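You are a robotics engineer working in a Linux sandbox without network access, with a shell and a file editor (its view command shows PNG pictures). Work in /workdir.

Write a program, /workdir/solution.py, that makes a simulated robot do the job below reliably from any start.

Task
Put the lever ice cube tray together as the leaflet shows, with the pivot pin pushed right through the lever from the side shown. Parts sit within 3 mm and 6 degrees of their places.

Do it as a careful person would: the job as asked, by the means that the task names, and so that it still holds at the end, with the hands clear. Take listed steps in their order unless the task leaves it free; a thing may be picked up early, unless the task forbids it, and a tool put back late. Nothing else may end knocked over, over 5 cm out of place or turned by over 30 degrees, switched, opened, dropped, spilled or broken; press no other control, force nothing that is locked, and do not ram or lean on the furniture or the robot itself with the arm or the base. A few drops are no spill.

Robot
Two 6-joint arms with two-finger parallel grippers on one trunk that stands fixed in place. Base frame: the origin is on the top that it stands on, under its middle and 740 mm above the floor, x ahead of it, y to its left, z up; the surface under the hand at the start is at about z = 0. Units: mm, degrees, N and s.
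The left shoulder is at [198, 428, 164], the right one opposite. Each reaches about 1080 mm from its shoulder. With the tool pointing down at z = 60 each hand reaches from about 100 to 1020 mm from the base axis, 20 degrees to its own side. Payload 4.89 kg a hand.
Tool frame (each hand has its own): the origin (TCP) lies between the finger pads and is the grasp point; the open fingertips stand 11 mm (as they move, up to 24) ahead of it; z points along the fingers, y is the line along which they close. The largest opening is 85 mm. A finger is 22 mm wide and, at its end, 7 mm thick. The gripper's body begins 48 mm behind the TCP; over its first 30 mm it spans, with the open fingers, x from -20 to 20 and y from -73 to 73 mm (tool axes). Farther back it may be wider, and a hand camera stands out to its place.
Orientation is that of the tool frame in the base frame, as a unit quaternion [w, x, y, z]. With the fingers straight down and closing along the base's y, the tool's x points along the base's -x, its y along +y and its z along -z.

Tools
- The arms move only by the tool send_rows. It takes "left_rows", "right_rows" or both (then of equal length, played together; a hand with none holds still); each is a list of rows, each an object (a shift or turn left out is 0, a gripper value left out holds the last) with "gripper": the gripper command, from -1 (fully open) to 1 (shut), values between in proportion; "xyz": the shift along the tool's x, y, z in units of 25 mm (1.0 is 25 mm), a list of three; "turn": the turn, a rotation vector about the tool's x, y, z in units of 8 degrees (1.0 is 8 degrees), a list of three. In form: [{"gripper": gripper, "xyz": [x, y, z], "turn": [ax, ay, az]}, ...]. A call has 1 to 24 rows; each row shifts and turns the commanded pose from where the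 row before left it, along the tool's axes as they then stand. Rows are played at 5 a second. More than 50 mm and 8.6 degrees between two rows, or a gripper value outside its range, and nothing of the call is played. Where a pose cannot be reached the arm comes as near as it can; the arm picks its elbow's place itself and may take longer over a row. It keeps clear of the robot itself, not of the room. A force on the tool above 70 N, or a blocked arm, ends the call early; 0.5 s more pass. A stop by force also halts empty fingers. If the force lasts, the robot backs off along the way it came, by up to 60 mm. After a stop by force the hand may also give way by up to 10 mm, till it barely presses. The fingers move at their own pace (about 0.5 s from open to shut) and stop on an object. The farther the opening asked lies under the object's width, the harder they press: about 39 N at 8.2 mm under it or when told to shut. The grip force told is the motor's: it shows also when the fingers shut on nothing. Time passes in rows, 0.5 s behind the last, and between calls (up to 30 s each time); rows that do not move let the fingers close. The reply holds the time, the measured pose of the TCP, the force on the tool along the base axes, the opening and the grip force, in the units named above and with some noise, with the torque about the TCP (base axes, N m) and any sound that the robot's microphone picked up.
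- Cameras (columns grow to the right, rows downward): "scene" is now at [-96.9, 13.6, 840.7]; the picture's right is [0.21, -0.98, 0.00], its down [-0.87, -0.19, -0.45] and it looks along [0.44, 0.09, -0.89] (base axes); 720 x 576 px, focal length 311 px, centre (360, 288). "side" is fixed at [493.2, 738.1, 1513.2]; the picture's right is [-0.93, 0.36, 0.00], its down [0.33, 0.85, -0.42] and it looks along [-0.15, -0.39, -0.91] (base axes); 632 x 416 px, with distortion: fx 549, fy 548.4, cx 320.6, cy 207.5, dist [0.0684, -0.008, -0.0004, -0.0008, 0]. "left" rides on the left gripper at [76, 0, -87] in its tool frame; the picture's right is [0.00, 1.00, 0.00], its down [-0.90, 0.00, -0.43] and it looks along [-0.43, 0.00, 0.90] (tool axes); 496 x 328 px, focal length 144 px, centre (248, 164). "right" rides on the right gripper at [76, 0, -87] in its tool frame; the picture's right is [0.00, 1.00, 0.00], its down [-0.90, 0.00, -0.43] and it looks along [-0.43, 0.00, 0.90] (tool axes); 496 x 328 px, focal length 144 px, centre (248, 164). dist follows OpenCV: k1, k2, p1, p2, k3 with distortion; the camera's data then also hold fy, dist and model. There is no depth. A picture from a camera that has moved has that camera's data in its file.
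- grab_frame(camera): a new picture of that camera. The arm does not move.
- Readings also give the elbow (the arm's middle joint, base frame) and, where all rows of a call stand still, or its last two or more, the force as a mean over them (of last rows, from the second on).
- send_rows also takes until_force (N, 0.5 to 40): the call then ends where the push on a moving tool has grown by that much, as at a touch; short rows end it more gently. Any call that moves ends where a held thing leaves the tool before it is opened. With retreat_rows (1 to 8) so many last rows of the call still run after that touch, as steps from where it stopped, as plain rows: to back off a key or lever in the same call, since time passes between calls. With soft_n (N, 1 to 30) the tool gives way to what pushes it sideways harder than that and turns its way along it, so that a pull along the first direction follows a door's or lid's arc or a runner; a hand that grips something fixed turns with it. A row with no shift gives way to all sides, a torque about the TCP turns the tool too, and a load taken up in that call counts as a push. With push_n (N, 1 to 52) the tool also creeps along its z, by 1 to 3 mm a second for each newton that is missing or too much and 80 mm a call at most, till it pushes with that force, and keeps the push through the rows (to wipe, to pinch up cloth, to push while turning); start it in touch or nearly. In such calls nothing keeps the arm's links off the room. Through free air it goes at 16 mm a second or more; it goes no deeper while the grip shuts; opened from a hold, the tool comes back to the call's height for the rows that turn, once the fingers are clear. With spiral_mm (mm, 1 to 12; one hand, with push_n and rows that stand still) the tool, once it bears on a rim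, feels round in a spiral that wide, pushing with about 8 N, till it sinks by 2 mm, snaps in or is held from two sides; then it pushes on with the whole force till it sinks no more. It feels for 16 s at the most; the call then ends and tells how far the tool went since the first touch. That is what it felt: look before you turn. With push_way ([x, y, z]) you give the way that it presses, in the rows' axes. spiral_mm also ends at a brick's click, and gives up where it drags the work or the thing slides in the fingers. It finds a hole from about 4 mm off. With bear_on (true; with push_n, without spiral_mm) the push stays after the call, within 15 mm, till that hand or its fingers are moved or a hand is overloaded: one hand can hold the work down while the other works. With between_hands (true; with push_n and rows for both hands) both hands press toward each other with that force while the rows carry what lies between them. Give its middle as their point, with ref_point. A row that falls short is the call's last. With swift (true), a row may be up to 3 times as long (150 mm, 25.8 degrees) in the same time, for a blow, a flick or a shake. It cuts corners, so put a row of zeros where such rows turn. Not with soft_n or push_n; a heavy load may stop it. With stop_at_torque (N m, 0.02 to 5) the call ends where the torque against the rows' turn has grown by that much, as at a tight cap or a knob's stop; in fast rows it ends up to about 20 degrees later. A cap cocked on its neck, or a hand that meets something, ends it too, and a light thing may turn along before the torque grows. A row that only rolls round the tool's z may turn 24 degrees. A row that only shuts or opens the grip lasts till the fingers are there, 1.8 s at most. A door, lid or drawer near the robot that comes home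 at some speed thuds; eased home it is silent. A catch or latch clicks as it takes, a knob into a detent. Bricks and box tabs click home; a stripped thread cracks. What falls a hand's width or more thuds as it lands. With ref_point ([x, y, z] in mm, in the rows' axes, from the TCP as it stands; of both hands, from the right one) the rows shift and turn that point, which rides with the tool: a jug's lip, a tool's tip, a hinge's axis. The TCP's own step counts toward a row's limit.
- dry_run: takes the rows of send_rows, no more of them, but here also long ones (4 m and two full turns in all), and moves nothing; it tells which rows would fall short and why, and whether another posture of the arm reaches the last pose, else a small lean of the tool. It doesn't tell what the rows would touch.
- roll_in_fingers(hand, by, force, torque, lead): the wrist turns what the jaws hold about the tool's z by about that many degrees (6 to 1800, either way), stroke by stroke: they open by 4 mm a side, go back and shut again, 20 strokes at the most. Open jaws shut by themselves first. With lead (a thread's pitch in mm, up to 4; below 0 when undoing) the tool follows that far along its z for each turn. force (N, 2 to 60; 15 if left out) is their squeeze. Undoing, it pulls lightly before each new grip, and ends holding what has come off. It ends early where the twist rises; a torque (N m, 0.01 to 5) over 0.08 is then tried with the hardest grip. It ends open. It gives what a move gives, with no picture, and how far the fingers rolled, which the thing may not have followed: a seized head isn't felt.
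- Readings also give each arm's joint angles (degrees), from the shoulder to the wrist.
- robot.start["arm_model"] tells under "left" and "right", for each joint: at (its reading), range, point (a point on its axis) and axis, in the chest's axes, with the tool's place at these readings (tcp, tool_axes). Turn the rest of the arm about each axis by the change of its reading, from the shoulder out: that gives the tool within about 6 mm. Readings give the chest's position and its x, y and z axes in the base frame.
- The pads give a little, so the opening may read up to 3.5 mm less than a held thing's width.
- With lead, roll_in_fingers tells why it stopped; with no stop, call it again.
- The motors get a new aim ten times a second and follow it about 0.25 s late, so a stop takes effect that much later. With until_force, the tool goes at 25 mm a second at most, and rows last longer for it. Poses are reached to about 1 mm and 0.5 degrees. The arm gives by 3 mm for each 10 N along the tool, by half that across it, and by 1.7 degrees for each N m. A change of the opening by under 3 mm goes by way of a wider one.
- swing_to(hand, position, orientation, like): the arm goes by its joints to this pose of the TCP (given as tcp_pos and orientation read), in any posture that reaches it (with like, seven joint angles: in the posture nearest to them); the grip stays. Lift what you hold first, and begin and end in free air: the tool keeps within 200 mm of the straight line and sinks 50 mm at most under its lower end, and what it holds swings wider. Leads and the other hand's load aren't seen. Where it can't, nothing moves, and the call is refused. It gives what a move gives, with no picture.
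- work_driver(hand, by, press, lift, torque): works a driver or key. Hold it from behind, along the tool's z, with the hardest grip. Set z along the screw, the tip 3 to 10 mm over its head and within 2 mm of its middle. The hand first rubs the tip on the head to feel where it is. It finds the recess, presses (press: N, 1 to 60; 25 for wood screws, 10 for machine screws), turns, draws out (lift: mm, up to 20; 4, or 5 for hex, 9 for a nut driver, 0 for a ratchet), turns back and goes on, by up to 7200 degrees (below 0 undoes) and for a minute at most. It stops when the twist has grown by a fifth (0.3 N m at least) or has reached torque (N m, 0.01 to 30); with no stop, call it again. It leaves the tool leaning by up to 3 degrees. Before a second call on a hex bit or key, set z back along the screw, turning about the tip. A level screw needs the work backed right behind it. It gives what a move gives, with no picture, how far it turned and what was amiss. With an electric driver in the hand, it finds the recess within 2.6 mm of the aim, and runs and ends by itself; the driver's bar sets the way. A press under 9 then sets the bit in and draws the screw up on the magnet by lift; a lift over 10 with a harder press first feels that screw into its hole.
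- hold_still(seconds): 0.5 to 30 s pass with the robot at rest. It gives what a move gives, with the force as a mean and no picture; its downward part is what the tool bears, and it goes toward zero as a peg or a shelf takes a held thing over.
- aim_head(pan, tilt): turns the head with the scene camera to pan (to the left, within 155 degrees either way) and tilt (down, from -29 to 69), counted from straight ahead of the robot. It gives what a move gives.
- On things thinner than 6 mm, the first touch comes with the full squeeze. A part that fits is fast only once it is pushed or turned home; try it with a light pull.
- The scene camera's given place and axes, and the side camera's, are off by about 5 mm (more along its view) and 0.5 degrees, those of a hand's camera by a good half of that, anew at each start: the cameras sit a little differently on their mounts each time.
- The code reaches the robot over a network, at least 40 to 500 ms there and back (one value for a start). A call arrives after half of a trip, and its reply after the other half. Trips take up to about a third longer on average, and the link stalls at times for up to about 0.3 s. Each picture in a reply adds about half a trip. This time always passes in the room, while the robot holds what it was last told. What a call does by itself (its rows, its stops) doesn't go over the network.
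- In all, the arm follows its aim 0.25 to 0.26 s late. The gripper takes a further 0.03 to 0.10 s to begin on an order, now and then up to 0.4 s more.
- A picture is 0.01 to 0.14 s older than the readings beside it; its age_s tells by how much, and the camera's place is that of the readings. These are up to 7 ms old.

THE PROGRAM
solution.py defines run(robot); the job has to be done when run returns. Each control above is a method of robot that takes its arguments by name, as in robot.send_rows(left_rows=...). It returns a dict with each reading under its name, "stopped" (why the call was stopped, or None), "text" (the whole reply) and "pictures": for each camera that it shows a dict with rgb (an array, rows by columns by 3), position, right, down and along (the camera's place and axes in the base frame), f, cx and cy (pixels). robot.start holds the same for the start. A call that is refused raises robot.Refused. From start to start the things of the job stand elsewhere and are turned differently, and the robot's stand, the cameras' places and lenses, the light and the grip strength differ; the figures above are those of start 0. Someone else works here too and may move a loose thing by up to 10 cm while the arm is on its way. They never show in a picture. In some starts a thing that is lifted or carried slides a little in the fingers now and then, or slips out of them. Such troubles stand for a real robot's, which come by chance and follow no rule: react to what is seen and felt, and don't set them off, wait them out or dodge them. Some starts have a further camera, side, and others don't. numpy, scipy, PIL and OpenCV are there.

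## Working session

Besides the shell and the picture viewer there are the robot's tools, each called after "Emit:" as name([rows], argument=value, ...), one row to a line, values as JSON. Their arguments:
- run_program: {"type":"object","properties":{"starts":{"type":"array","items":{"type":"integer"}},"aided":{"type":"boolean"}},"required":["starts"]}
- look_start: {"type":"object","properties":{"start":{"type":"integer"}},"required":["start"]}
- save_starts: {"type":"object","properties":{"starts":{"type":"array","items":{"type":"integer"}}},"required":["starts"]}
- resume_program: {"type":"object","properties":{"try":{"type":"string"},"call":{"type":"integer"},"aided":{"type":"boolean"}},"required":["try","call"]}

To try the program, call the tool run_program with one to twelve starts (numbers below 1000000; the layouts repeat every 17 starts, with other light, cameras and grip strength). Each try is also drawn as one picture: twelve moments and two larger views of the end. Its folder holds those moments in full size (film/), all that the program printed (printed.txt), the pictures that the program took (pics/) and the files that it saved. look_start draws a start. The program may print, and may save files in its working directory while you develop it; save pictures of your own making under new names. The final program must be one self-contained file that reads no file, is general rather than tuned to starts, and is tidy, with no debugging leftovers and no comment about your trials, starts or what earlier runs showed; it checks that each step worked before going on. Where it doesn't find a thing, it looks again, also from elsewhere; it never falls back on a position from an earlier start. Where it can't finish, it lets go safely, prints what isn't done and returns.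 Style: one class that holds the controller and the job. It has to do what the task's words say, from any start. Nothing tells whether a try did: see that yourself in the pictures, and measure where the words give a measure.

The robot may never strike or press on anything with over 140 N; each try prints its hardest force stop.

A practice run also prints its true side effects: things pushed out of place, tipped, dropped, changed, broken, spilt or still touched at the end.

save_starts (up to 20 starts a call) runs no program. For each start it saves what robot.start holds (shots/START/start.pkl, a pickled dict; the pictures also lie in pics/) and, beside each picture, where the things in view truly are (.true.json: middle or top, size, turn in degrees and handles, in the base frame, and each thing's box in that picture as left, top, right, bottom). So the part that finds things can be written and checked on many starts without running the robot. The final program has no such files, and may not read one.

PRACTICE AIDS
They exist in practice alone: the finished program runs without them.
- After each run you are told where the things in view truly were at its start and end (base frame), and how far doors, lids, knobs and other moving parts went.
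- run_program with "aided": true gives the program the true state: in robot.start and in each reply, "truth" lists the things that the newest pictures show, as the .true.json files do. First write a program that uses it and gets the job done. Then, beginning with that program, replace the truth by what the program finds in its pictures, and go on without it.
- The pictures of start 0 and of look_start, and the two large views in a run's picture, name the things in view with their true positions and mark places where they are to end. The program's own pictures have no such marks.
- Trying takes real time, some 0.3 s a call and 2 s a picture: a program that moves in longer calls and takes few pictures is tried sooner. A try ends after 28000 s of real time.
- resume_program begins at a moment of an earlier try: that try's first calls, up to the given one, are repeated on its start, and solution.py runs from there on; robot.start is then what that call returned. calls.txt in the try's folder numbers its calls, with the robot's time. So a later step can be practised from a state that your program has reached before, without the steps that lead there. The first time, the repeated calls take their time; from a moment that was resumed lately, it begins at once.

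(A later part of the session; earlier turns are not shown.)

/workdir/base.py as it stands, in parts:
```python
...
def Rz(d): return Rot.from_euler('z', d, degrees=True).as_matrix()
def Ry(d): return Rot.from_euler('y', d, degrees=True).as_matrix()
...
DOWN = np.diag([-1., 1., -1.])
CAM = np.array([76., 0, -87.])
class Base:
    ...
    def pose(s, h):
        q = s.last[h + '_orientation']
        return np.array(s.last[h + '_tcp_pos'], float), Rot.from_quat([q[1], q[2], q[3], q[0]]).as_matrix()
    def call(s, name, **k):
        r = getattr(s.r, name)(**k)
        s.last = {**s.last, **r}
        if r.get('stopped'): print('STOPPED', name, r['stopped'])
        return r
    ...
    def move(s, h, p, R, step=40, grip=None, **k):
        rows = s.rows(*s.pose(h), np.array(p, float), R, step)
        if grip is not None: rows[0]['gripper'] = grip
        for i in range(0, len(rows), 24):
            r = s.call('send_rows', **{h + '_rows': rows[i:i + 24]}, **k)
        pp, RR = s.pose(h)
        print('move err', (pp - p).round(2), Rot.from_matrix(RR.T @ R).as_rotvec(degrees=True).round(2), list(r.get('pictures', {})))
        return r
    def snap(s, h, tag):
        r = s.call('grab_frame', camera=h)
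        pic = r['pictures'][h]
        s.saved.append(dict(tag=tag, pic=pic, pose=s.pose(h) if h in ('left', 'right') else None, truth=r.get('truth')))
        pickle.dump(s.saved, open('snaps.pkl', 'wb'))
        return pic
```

View /workdir/v/a.png

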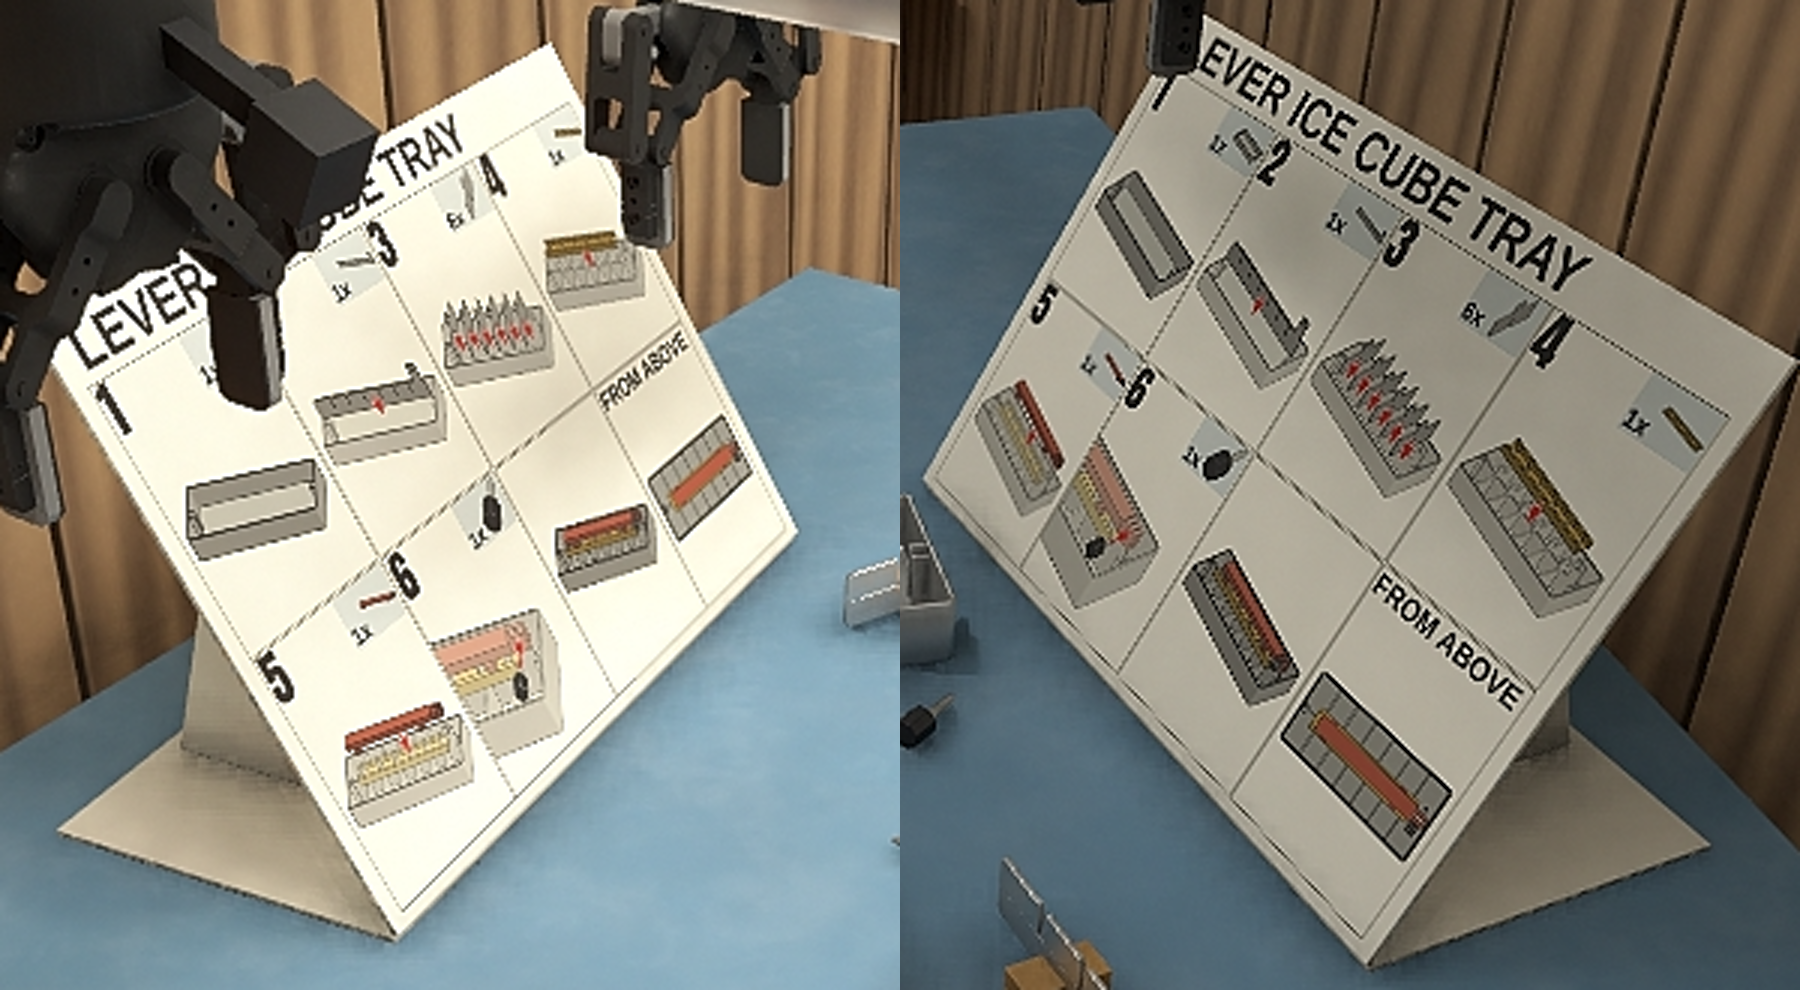

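```bash
cd /workdir; cat > e1.py <<'EOF'
def run(robot):
    b = Base(robot)
    T = {t['name']: t for t in robot.start['truth']}
    L = T['leaflet']; c = np.array(L['centre']); Y = Rz(L['yaw'] + 90)
    h = 'right'
    b.move('left', [350,500,340], DOWN)
    r = b.move(h, b.pose(h)[0] + [-100, 0, 0], DOWN)
    print(r['text'])
    a = np.radians(27)
    n = Y @ np.array([-np.cos(a), 0, np.sin(a)])
    up = Y @ np.array([np.sin(a), 0, np.cos(a)])
    o = c + Y @ np.array([-96, 0, -133])
    R = Y @ Ry(-50) @ DOWN
    for v, d, us in ((200, 125, (-150, -50, 50, 150)), (75,125, (150,50,-50,-150))):
        for u in us:
            cam = o + up * (v-20) + Y @ np.array([0, u, 0]) + n * d
            p = cam - R @ CAM
            print(p)
            b.move(h, p, R); b.snap(h, f'leaf{v}_{u}')
    b.move(h, [400,-200,250], DOWN)
    for name in ('slotted spine','link rail','lever','pivot pin','ice cube pan'):
        t = T[name]; c = np.array(t['centre'])
        yaw = (t['yaw']+90+90)%180-90
        for dy in (0,):
            R = Rz(yaw) @ DOWN
            for z in (90,):
                p = np.array([c[0],c[1],z]) + Rz(yaw) @ [30,0,0]
                b.move(h, p+[0,0,60], R); b.snap(h, name+'_hi')
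                b.move(h, p, R); b.snap(h, name)
EOF
cat base.py e1.py > solution.py
```

```text
(no output)
```

Emit:
run_program(starts=[4], aided=true)

```text
start 4: the program ran to its end; ended at 34 s after 39 calls; force stops 0; side effects: none; picture: runs/002_start4/film.png
truly, at the start (base frame, mm): ice cube pan middle [241.0, -33.0, 19.0], turned 107.0 degrees; slotted spine middle [467.0, -288.0, 36.0], turned -90.0 degrees; divider middle [312.0, 356.0, 29.0], turned -116.0 degrees; divider middle [293.0, 319.0, 29.0], turned -116.0 degrees; divider middle [275.0, 281.0, 29.0], turned -116.0 degrees; divider middle [256.0, 243.0, 29.0], turned -116.0 degrees; divider middle [237.0, 205.0, 29.0], turned -116.0 degrees; divider middle [219.0, 168.0, 29.0], turned -116.0 degrees; link rail middle [384.0, -313.0, 18.0], turned -88.0 degrees; lever middle [303.0, -335.0, 10.0], turned -81.0 degrees; pivot pin middle [286.0, -198.0, 7.0], turned -95.0 degrees; leaflet middle [662.0, -72.0, 133.0], turned -95.0 degrees; spine stand middle [467.0, -288.0, 8.0], turned -90.0 degrees; rail rest middle [384.0, -313.0, 6.0], turned -88.0 degrees; divider stand middle [265.0, 262.0, 9.0], turned -116.0 degrees
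truly, at the end (base frame, mm): ice cube pan middle [241.0, -33.0, 19.0], turned 107.0 degrees; slotted spine middle [467.0, -288.0, 36.0], turned -90.0 degrees; divider middle [312.0, 356.0, 29.0], turned -116.0 degrees; divider middle [293.0, 319.0, 29.0], turned -116.0 degrees; divider middle [275.0, 281.0, 29.0], turned -116.0 degrees; divider middle [256.0, 243.0, 29.0], turned -116.0 degrees; divider middle [237.0, 205.0, 29.0], turned -116.0 degrees; divider middle [219.0, 168.0, 29.0], turned -116.0 degrees; link rail middle [384.0, -313.0, 18.0], turned -88.0 degrees; lever middle [303.0, -335.0, 10.0], turned -81.0 degrees; pivot pin middle [286.0, -198.0, 7.0], turned -95.0 degrees; divider stand middle [265.0, 262.0, 9.0], turned -116.0 degrees; rail rest middle [384.0, -313.0, 6.0], turned -88.0 degrees; spine stand middle [467.0, -288.0, 8.0], turned -90.0 degrees; leaflet middle [662.0, -72.0, 133.0], turned -95.0 degrees
move err [ 0.8 -0.3 -1.2] [-0.34  0.23  0.  ] []
move err [ 1.5 -2.1 -0.4] [0.   0.23 0.  ] []
t: 3.2
left_tcp_pos: [351.2, 499.4, 338.8]
left_orientation: [0.0, 0.0, 1.0, 0.0]
left_ft_force: [-0.2, -0.3, 0.7]
left_torque: [0.01, 0.03, 0.02]
left_width: 85.2
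left_grasp_force: 0.0
left_joint angles: [-41.6, -30.9, 0.0, 113.2, 82.3, 90.0, -41.6]
left_elbow: [-99.5, 267.6, 530.0]
right_tcp_pos: [488.5, -159.6, 308.0]
right_orientation: [0.002, 0.0, 1.0, 0.0]
right_ft_force: [-0.4, 0.7, -0.5]
right_torque: [0.02, -0.03, -0.01]
right_width: 85.4
right_grasp_force: 0.1
right_joint angles: [15.8, -1.1, 0.0, 96.8, 95.9, 90.0, 15.8]
right_elbow: [48.5, -414.3, 588.9]
right joints allow a turn about the tool's z of: [160.0, -190.0]
chest position: [0.1, -0.0, 163.9]
chest axes: [[1.0, 0.0, 0.0], [0.0, 1.0, 0.0], [0.0, 0.0, 1.0]]
[ 638.80549901 -220.54371974  219.42684246]
move err [-1.71  2.24  1.67] [ 0.07 -0.42 -0.21] []
[ 647.52107329 -120.92424993  219.42684246]
move err [ 1.48 -0.68 -1.73] [-0.09  0.38  0.48] []
[656.23664756 -21.30478012 219.42684246]
move err [-2.74 -0.3  -0.13] [-0.14 -0.26 -0.12] []
[664.95222184  78.31468969 219.42684246]
move err [0.55 0.39 0.97] [-0.12 -0.01 -0.38] []
[608.41935574  83.26067459 108.05102693]
move err [ 0.08  0.24 -1.35] [0.23 0.36 0.33] []
[599.70378146 -16.35879522 108.05102693]
move err [-0.2  -0.84  0.95] [ 0.48 -0.17 -0.15] []
[ 590.98820719 -115.97826503  108.05102693]
move err [ 1.11 -0.02  1.45] [0.01 0.   0.18] []
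[ 582.27263291 -215.59773484  108.05102693]
move err [-1.27  0.2  -0.95] [-0.39  0.01 -0.13] []
move err [ 2.  -0.1  0.2] [-0.23  0.   -0.23] []
move err [-2.  1. -1.] [0.34 0.   0.34] []
move err [-0.6 -1.2  1.2] [-0.23 -0.11 -0.23] []
move err [0.22 2.05 0.8 ] [0.23 0.23 0.06] []
move err [-0.28  1.15 -1.2 ] [ 0.12 -0.23  0.06] []
move err [ 1.27 -1.09 -0.2 ] [-0.35  0.09  0.06] []
move err [ 1.17 -0.19 -1.4 ] [0.23 0.02 0.06] []
move err [-0.79 -0.49  1.9 ] [-0.45  0.13  0.07] []
move err [ 0.11  1.31 -0.5 ] [ 0.21 -0.35 -0.39] []
move err [-1.69  0.53  0.6 ] [-0.07  0.45  0.14] []
move err [-0.19 -0.97  1.  ] [ 0.15 -0.21  0.14] []
```

```bash
cd /workdir; ls runs/* runs/002_start4/pics; cat runs/002_start4/calls.txt | head; cat > mont.py <<'EOF'
import sys,pickle,cv2,numpy as np
def mont(ims,cols):
    h=max(i.shape[0] for i in ims); w=max(i.shape[1] for i in ims)
    ims=[cv2.copyMakeBorder(i,0,h-i.shape[0],0,w-i.shape[1],0) for i in ims]
    while len(ims)%cols: ims.append(np.zeros_like(ims[0]))
    return np.vstack([np.hstack(ims[i:i+cols]) for i in range(0,len(ims),cols)])
EOF
python3 -c "
from mont import *
S=pickle.load(open('runs/002_start4/snaps.pkl','rb'))
ims=[cv2.resize(s['pic']['rgb'][::-1,::-1,::-1][95:328,140:356],None,fx=3.6,fy=3.6,interpolation=cv2.INTER_CUBIC) for s in S[:8]]
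cv2.imwrite('v/a.png',mont(ims[:4][::-1],2))
cv2.imwrite('v/b.png',mont(ims[4:],2))
"
```

```text
runs/002_start4:
calls.txt
film
film.png
pics
printed.txt
snaps.pkl
solution.py

runs/002_start4/pics:
000_left.json
000_left.png
000_right.json
000_right.png
000_scene.json
000_scene.png
000_side.json
000_side.png
005_right.json
005_right.png
007_right.json
007_right.png
009_right.json
009_right.png
011_right.json
011_right.png
014_right.json
014_right.png
016_right.json
016_right.png
018_right.json
018_right.png
020_right.json
020_right.png
024_right.json
024_right.png
026_right.json
026_right.png
028_right.json
028_right.png
031_right.json
031_right.png
033_right.json
033_right.png
035_right.json
035_right.png
037_right.json
037_right.png
040_right.json
040_right.png
042_right.json
042_right.png
044_right.json
044_right.png
1 2.0 s send_rows
2 3.2 s send_rows
3 5.2 s send_rows
4 5.4 s grab_frame
5 7.4 s send_rows
6 7.4 s grab_frame
7 8.7 s send_rows
8 8.7 s grab_frame
9 10.0 s send_rows
10 10.1 s grab_frame
```

View /workdir/v/a.png

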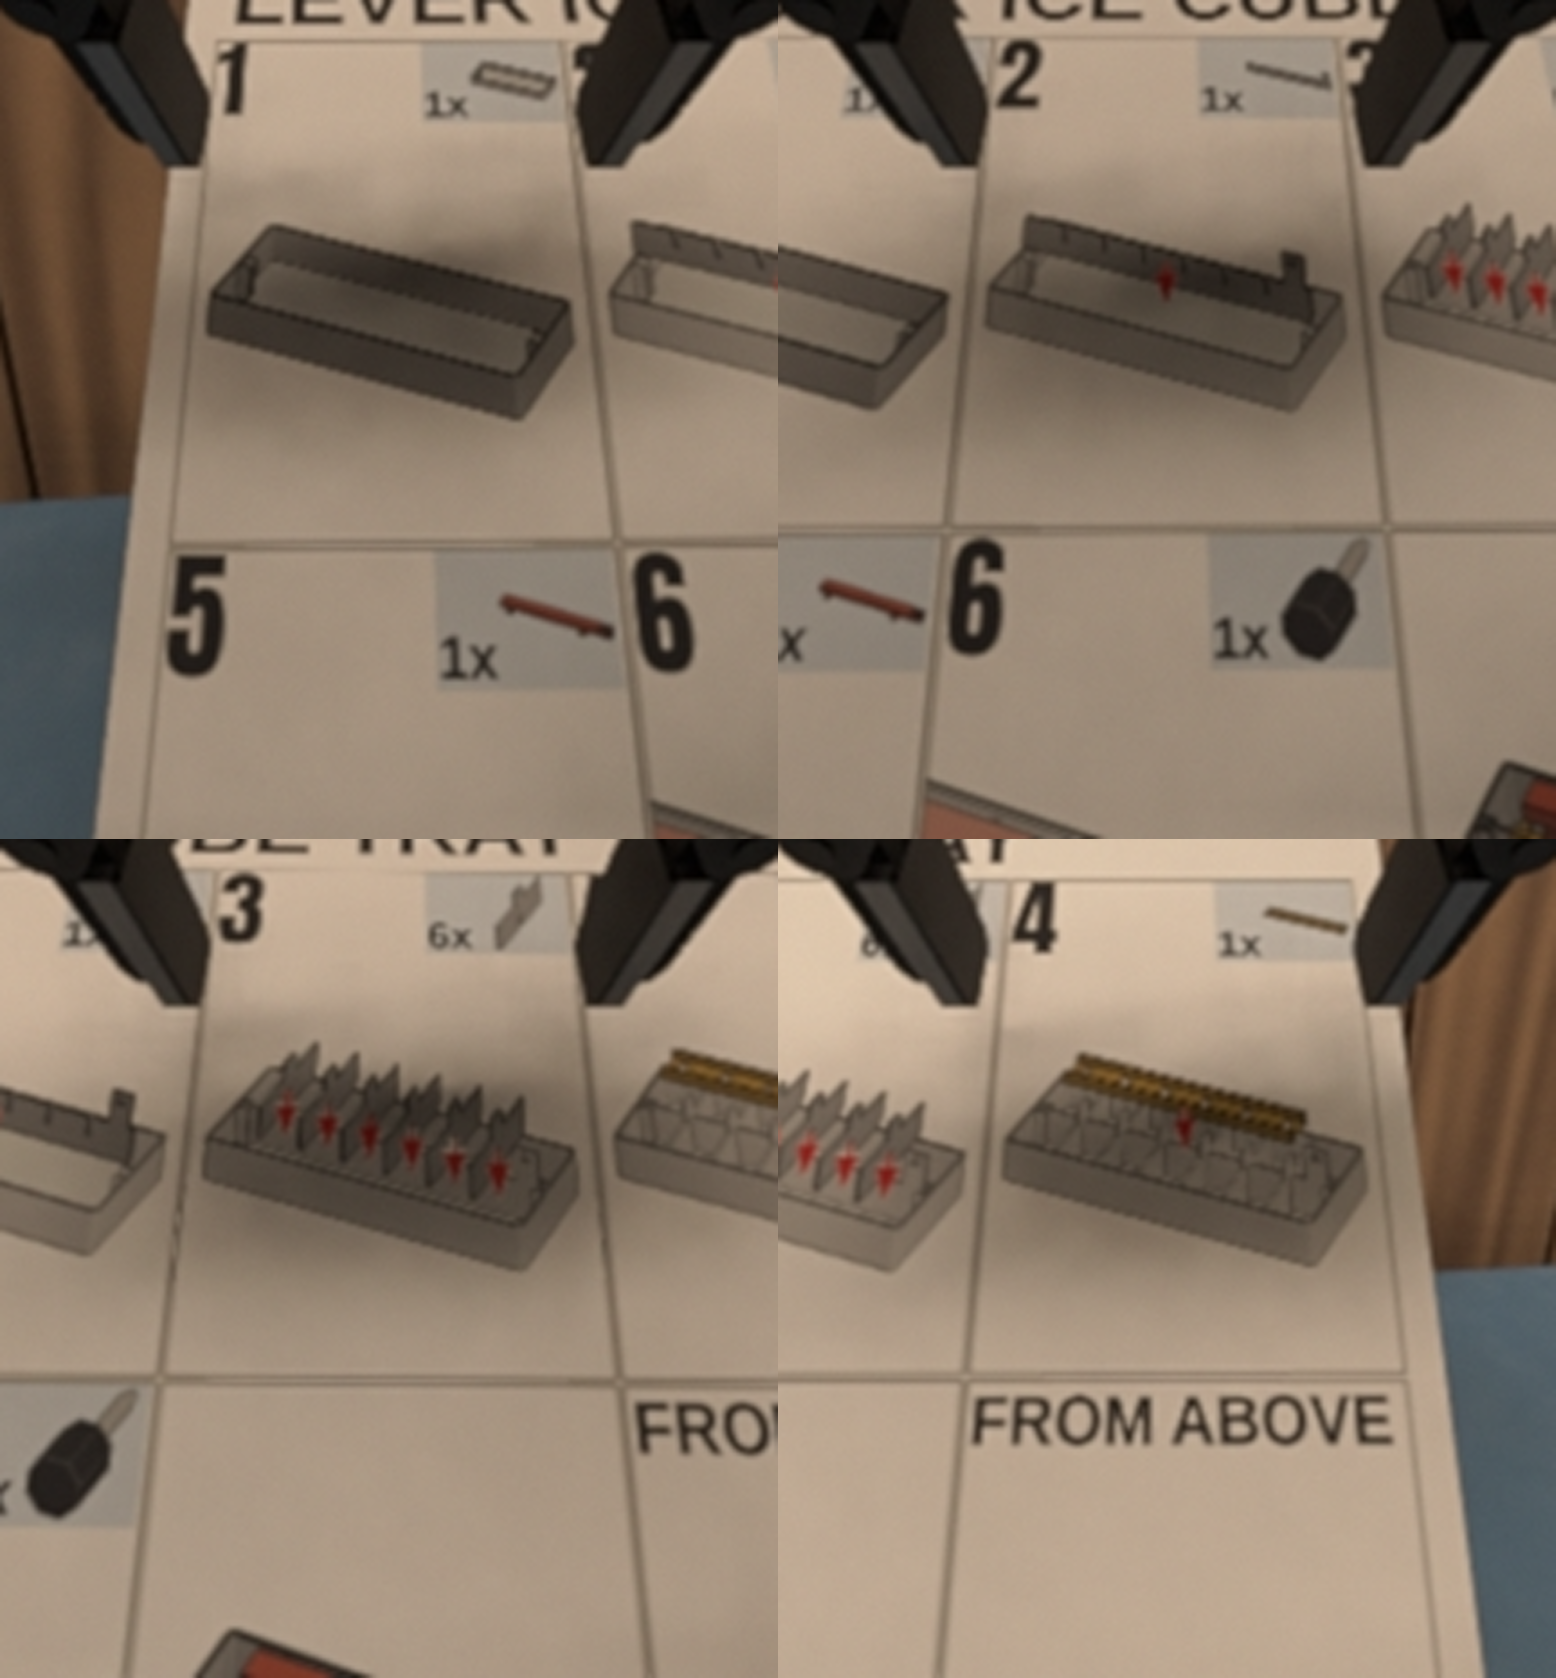

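View /workdir/v/b.png

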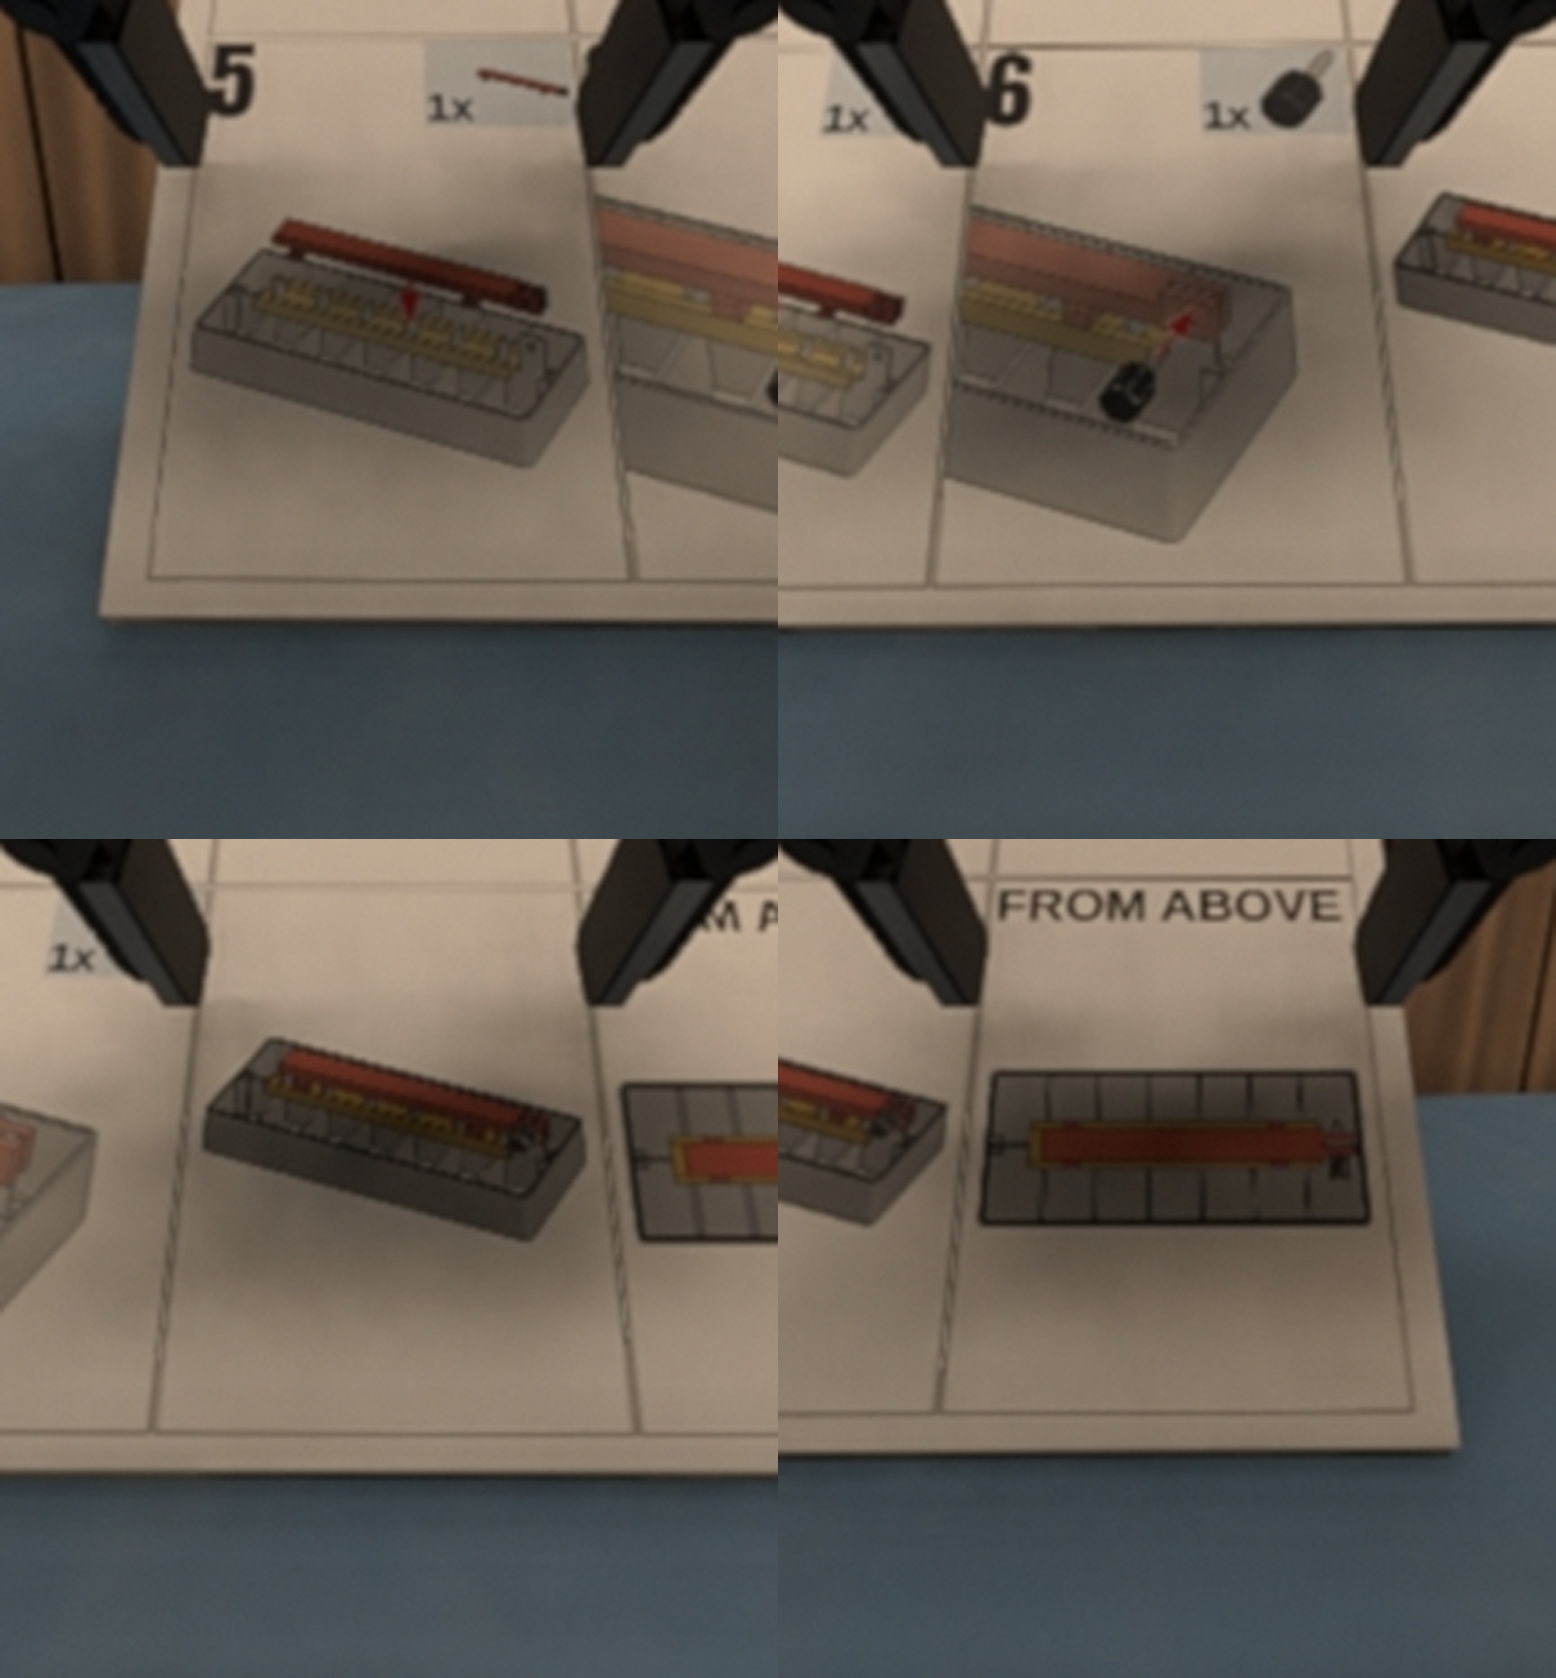

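```bash
cd /workdir; python3 -c "
from mont import *
S=pickle.load(open('runs/002_start4/snaps.pkl','rb'))
print([s['tag'] for s in S])
ims=[cv2.resize(s['pic']['rgb'][::-1,::-1,::-1][90:300,90:406],None,fx=2.8,fy=2.8,interpolation=cv2.INTER_CUBIC) for s in S[9::2]]
ims=[np.clip(i*1.5,0,255).astype('uint8') for i in ims]
cv2.imwrite('v/a.png',mont(ims,2))
"
```

```text
['leaf200_-150', 'leaf200_-50', 'leaf200_50', 'leaf200_150', 'leaf75_150', 'leaf75_50', 'leaf75_-50', 'leaf75_-150', 'slotted spine_hi', 'slotted spine', 'link rail_hi', 'link rail', 'lever_hi', 'lever', 'pivot pin_hi', 'pivot pin', 'ice cube pan_hi', 'ice cube pan']
```

View /workdir/v/a.png

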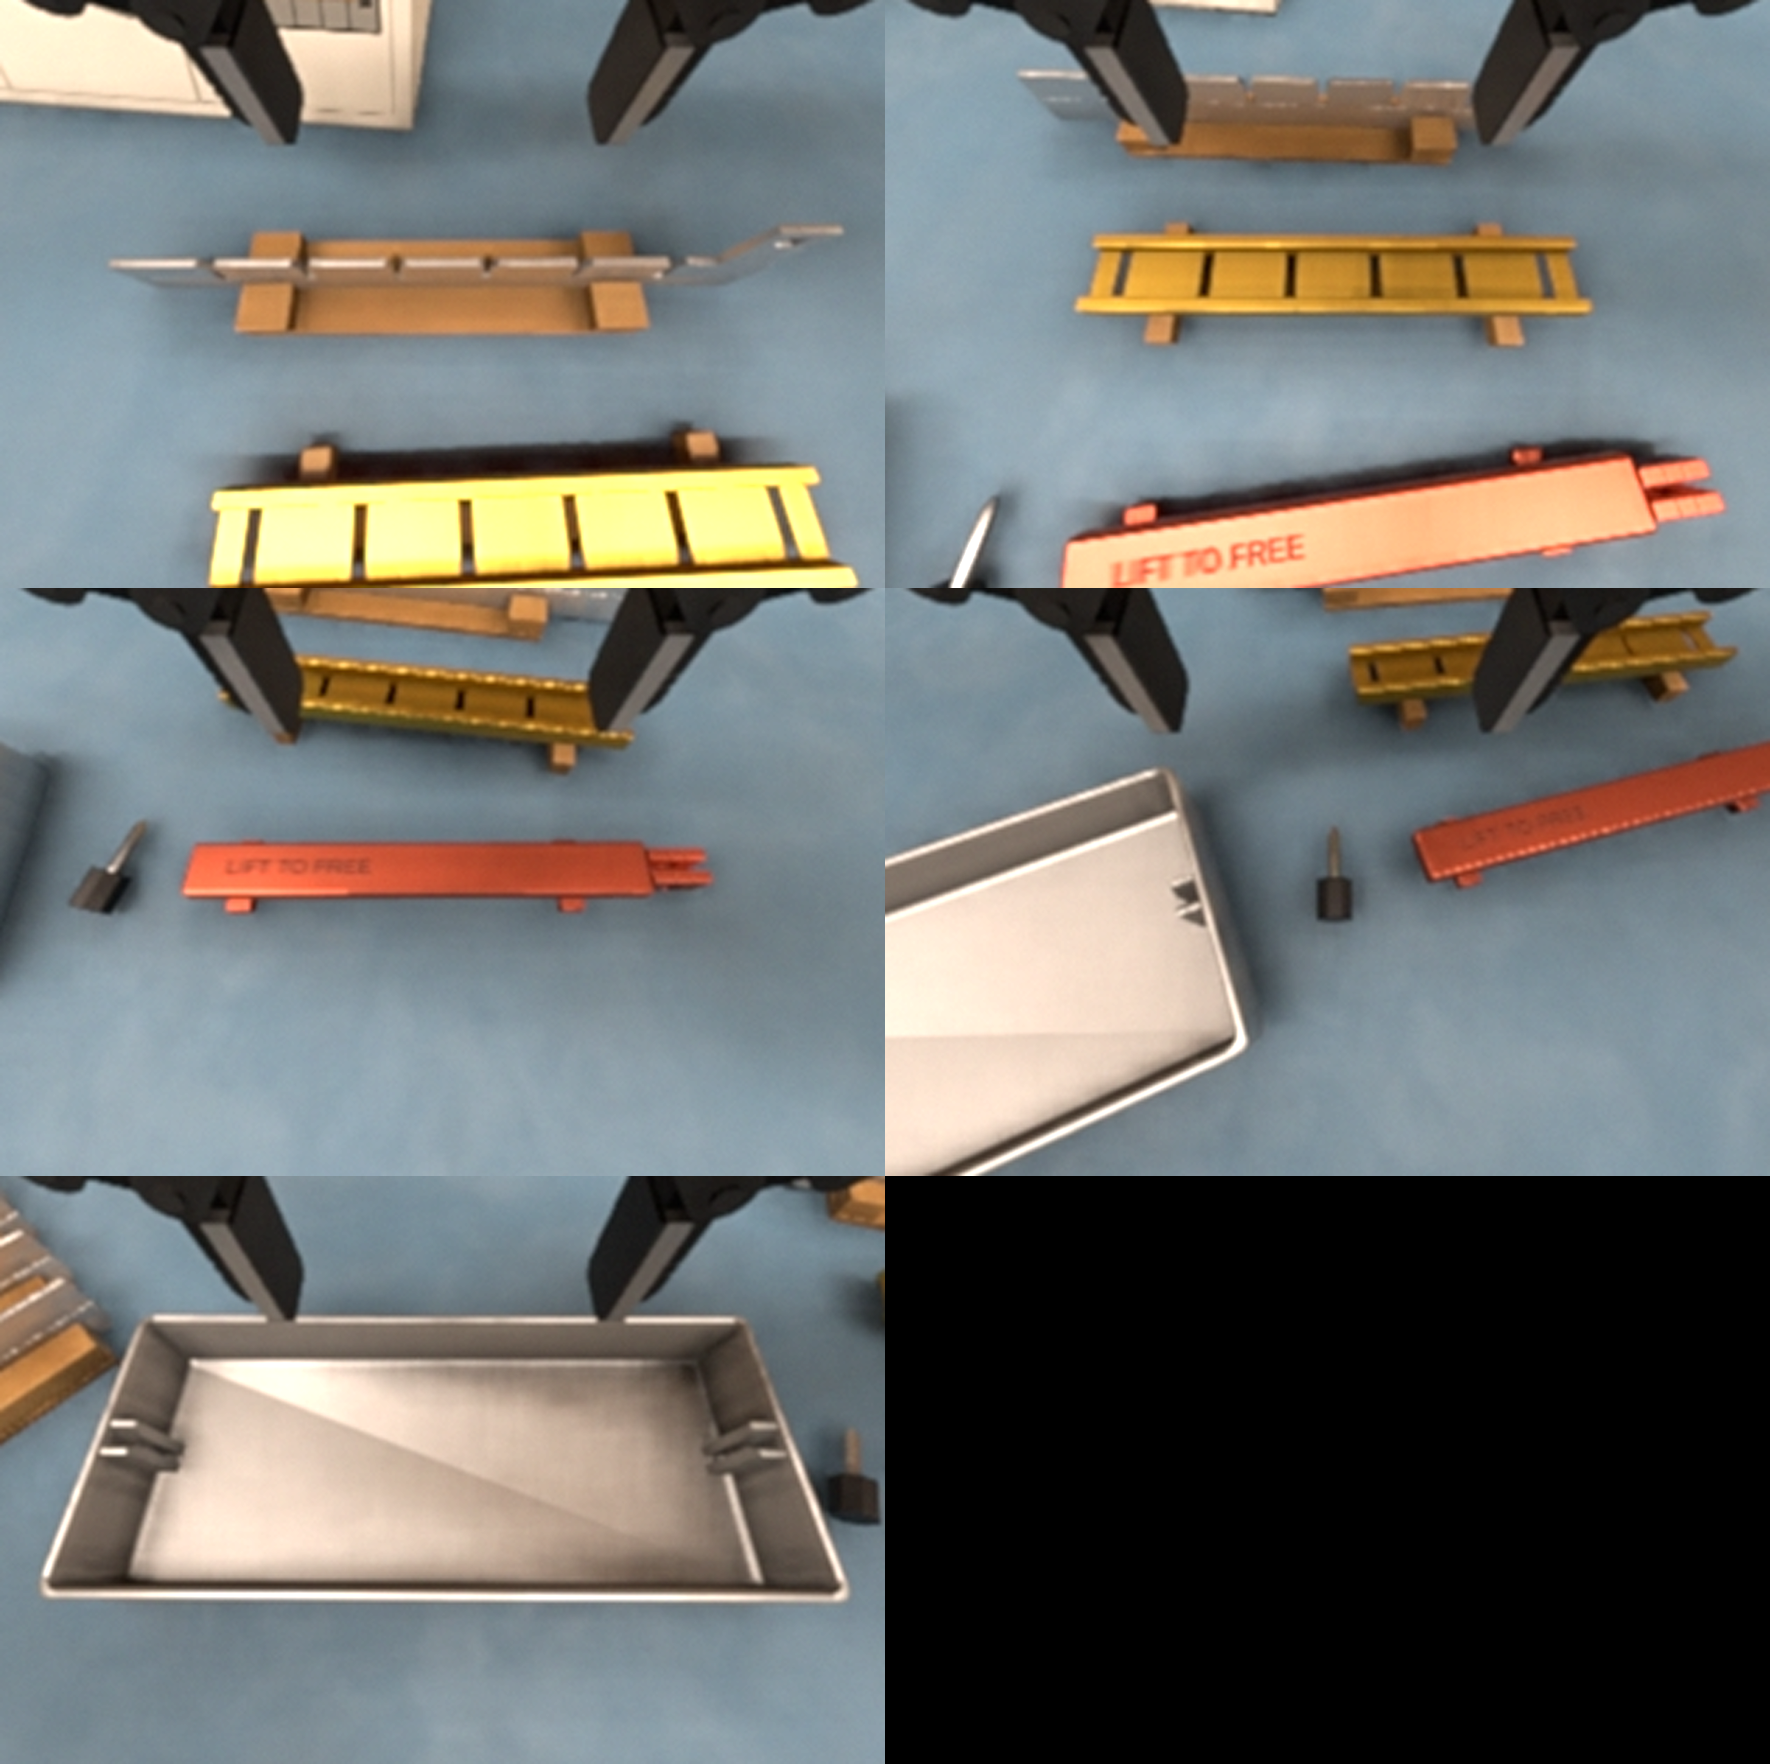

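View /workdir/runs/002_start4/film.png

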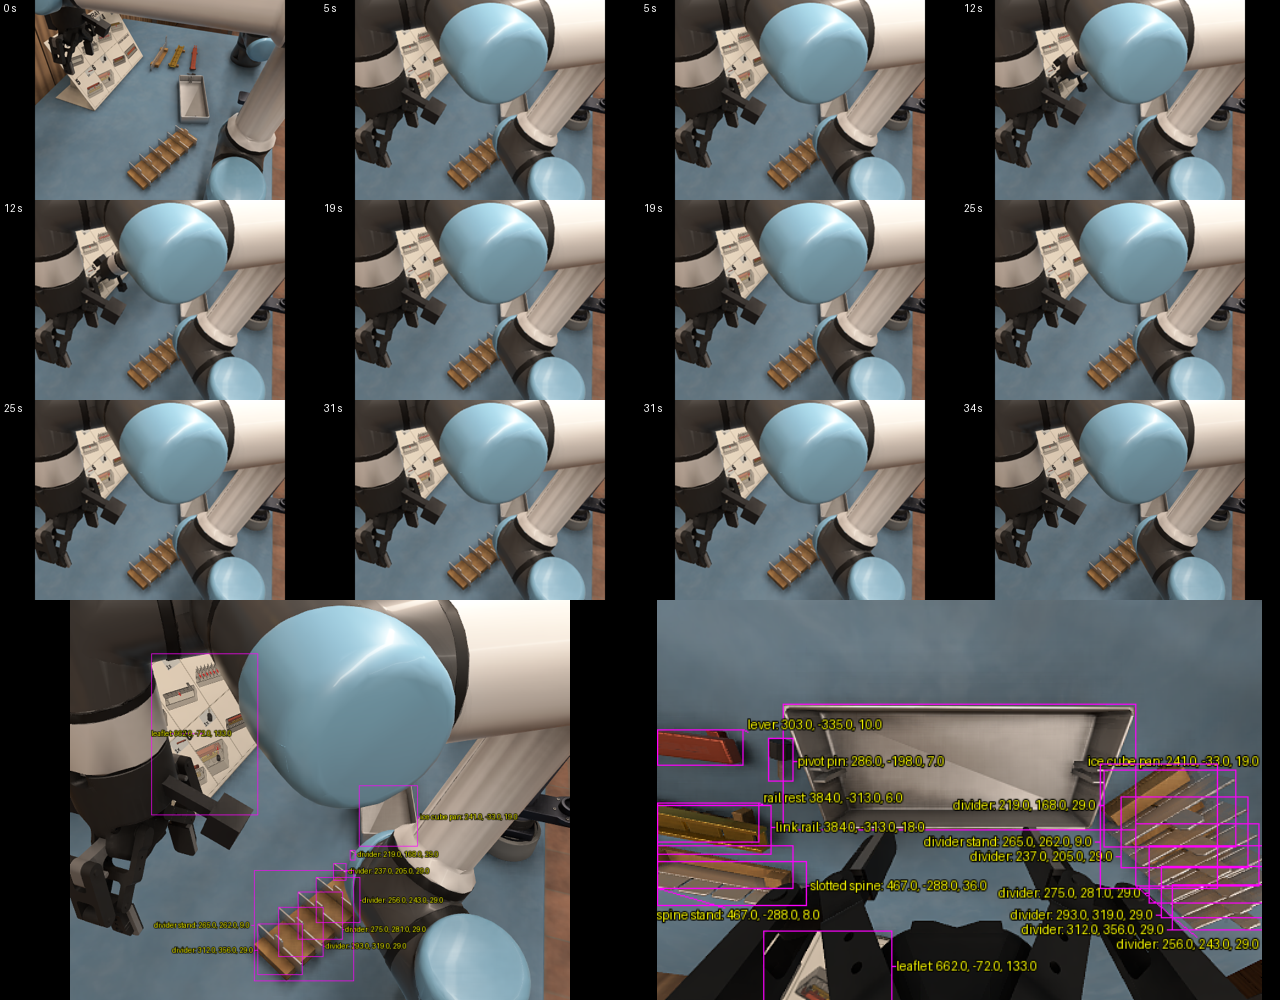

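```bash
cd /workdir; python3 -c "
from mont import *
import json
ims=[]
for s in range(17):
    d=pickle.load(open(f'shots/{s}/start.pkl','rb'))
    for h in ('right','left'):
        im=d['pictures'][h]['rgb'][170:260,130:220,::-1]
        im=cv2.resize(im,None,fx=1.7,fy=1.7,interpolation=cv2.INTER_NEAREST).copy()
        cv2.putText(im,f'{s}{h[0]}',(2,15),0,.5,(0,255,0))
        ims.append(im)
cv2.imwrite('v/a.png',mont(ims,10))
"
```

```text
(no output)
```

View /workdir/v/a.png

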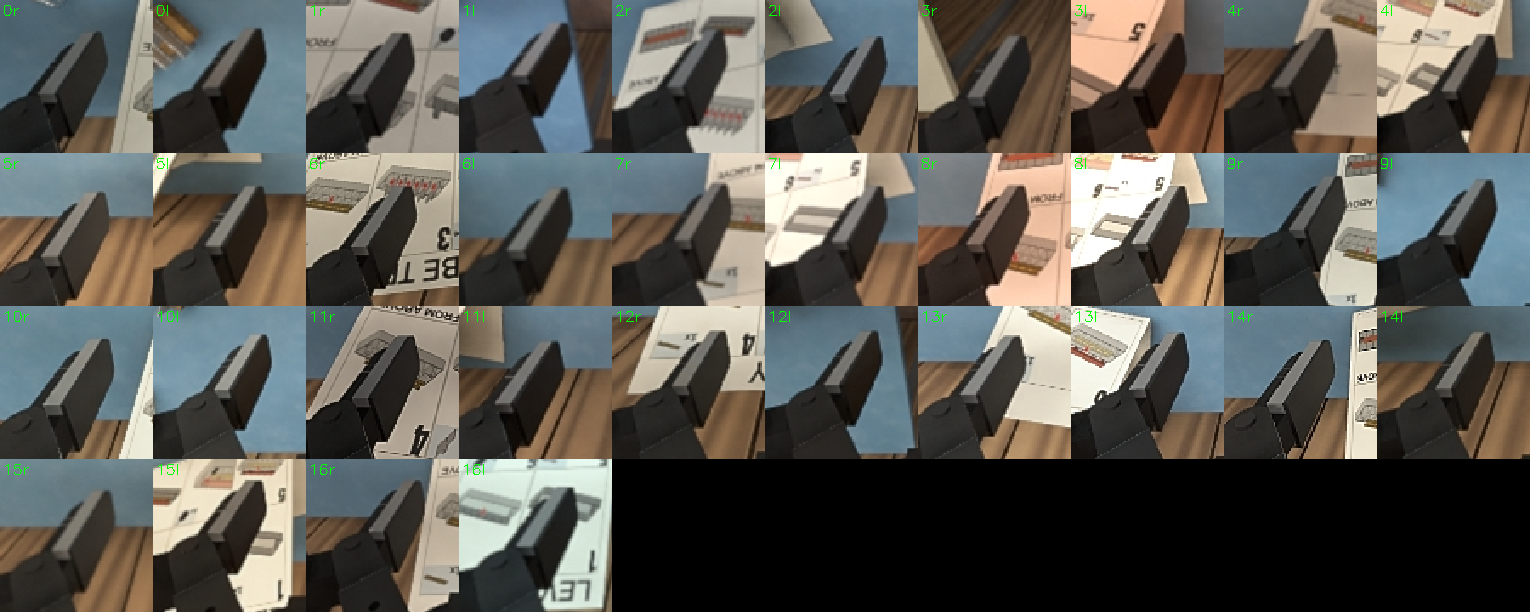

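```bash
cd /workdir; cat > e2.py <<'EOF'
def run(robot):
    b = Base(robot)
    TT = robot.start['truth']
    T = {t['name']: t for t in TT}
    h = 'right'
    b.move('left', [350,650,340], DOWN)
    b.move(h, [400,-250,250], DOWN)
    def pr(tag):
        p,R=b.pose(h); print(tag, b.last['t'], p, Rot.from_matrix(DOWN.T@R).as_rotvec(degrees=True).round(2), b.last[h+'_ft_force'])
    pr('a')
    for i in range(3):
        b.call('hold_still', seconds=0.5); pr('still')
    for i in range(3):
        b.call('send_rows', right_rows=[{}]); pr('zero row')
    for d in (0.2,0.2,0.2,0.5,0.5,-0.5,-0.5,1,1,-1,-1,2,-2,5,-5,10,-10,30,-30):
        b.call('send_rows', right_rows=[{'xyz':[0,d/25,0]}]); pr(f'y {d}')
    for d in (0.2,0.2,-0.5,1,-1,5,-5):
        b.call('send_rows', right_rows=[{'turn':[0,0,d/8]}]); pr(f'rz {d}')
    def look(tag, tgt, az, pitch, dist, z):
        R = Rz(az) @ Ry(-pitch) @ DOWN
        cam = np.array([tgt[0],tgt[1],z]) - Rz(az) @ [dist,0,0]
        p = cam - R @ CAM
        b.move(h, p, R); b.call('hold_still', seconds=0.5); b.snap(h, tag)
    def at(name, x, y=0):
        t=T[name]; return np.array(t['centre']) + Rz(t['yaw']) @ [x,y,0]
    def up(az=0):
        p,R=b.pose(h); b.move(h,[p[0],p[1],200],R); b.move(h,[p[0],p[1],200],Rz(az)@DOWN)
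    t=T['slotted spine']
    look('spine_far', at('slotted spine',0), t['yaw']+90, 40, 110, 160)
    for x in (-80,0,90):
        look(f'spine_side{x}', at('slotted spine',x), t['yaw']+90, 65, 70, 62)
    up()
    for x in (90,0,-80):
        look(f'spine_top{x}', at('slotted spine',x), t['yaw']+90, 25, 10, 140)
    t=T['link rail']
    for x in (-60,60):
        look(f'rail_top{x}', at('link rail',x), t['yaw']+90, 25, 0, 110)
    t=T['lever']
    for x in (70,-70):
        look(f'lever_top{x}', at('lever',x), t['yaw']+90, 25, 0, 100)
    up()
    t=T['ice cube pan']
    for x in (115,-115):
        look(f'pan_top{x}', at('ice cube pan',x), t['yaw']+90, 25, 0, 125)
    t=T['pivot pin']
    look('pin_top', at('pivot pin',0), 0, 35, 0, 75)
    look('pin_side', at('pivot pin',0), 80, 60, 50, 45)
    up()
    t=T['divider stand']
    look('div_top', at('divider stand',80), t['yaw']+90, 25, 0, 150)
    look('div_face', at('divider stand',105), t['yaw']+180, 25, 80, 150)
    look('div_face2', at('divider stand',105), t['yaw']+180, 65, 70, 55)
    up(90)
    t=T['ice cube pan']
    look('pan_end0', at('ice cube pan',0), t['yaw']+180, 0, 0, 250)
    look('pan_end', at('ice cube pan',-123), t['yaw']+180, 55, 60, 70)
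    up(90)
    b.move(h,[400,-300,250],Rz(90)@DOWN)
    t=T['link rail']
    look('rail_end', at('link rail',-96), t['yaw'] + 360 - 180 - 0, 0, 0, 250)
    up(170)
    t=T['lever']
    look('lever_side0', at('lever',-70), t['yaw']+270, 25, 50, 200)
    for x in (-70,80):
        look(f'lever_side{x}', at('lever',x), t['yaw']+270, 62, 55, 48)
    up(170)
EOF
cat base.py e2.py > solution.py
```

```text
(no output)
```

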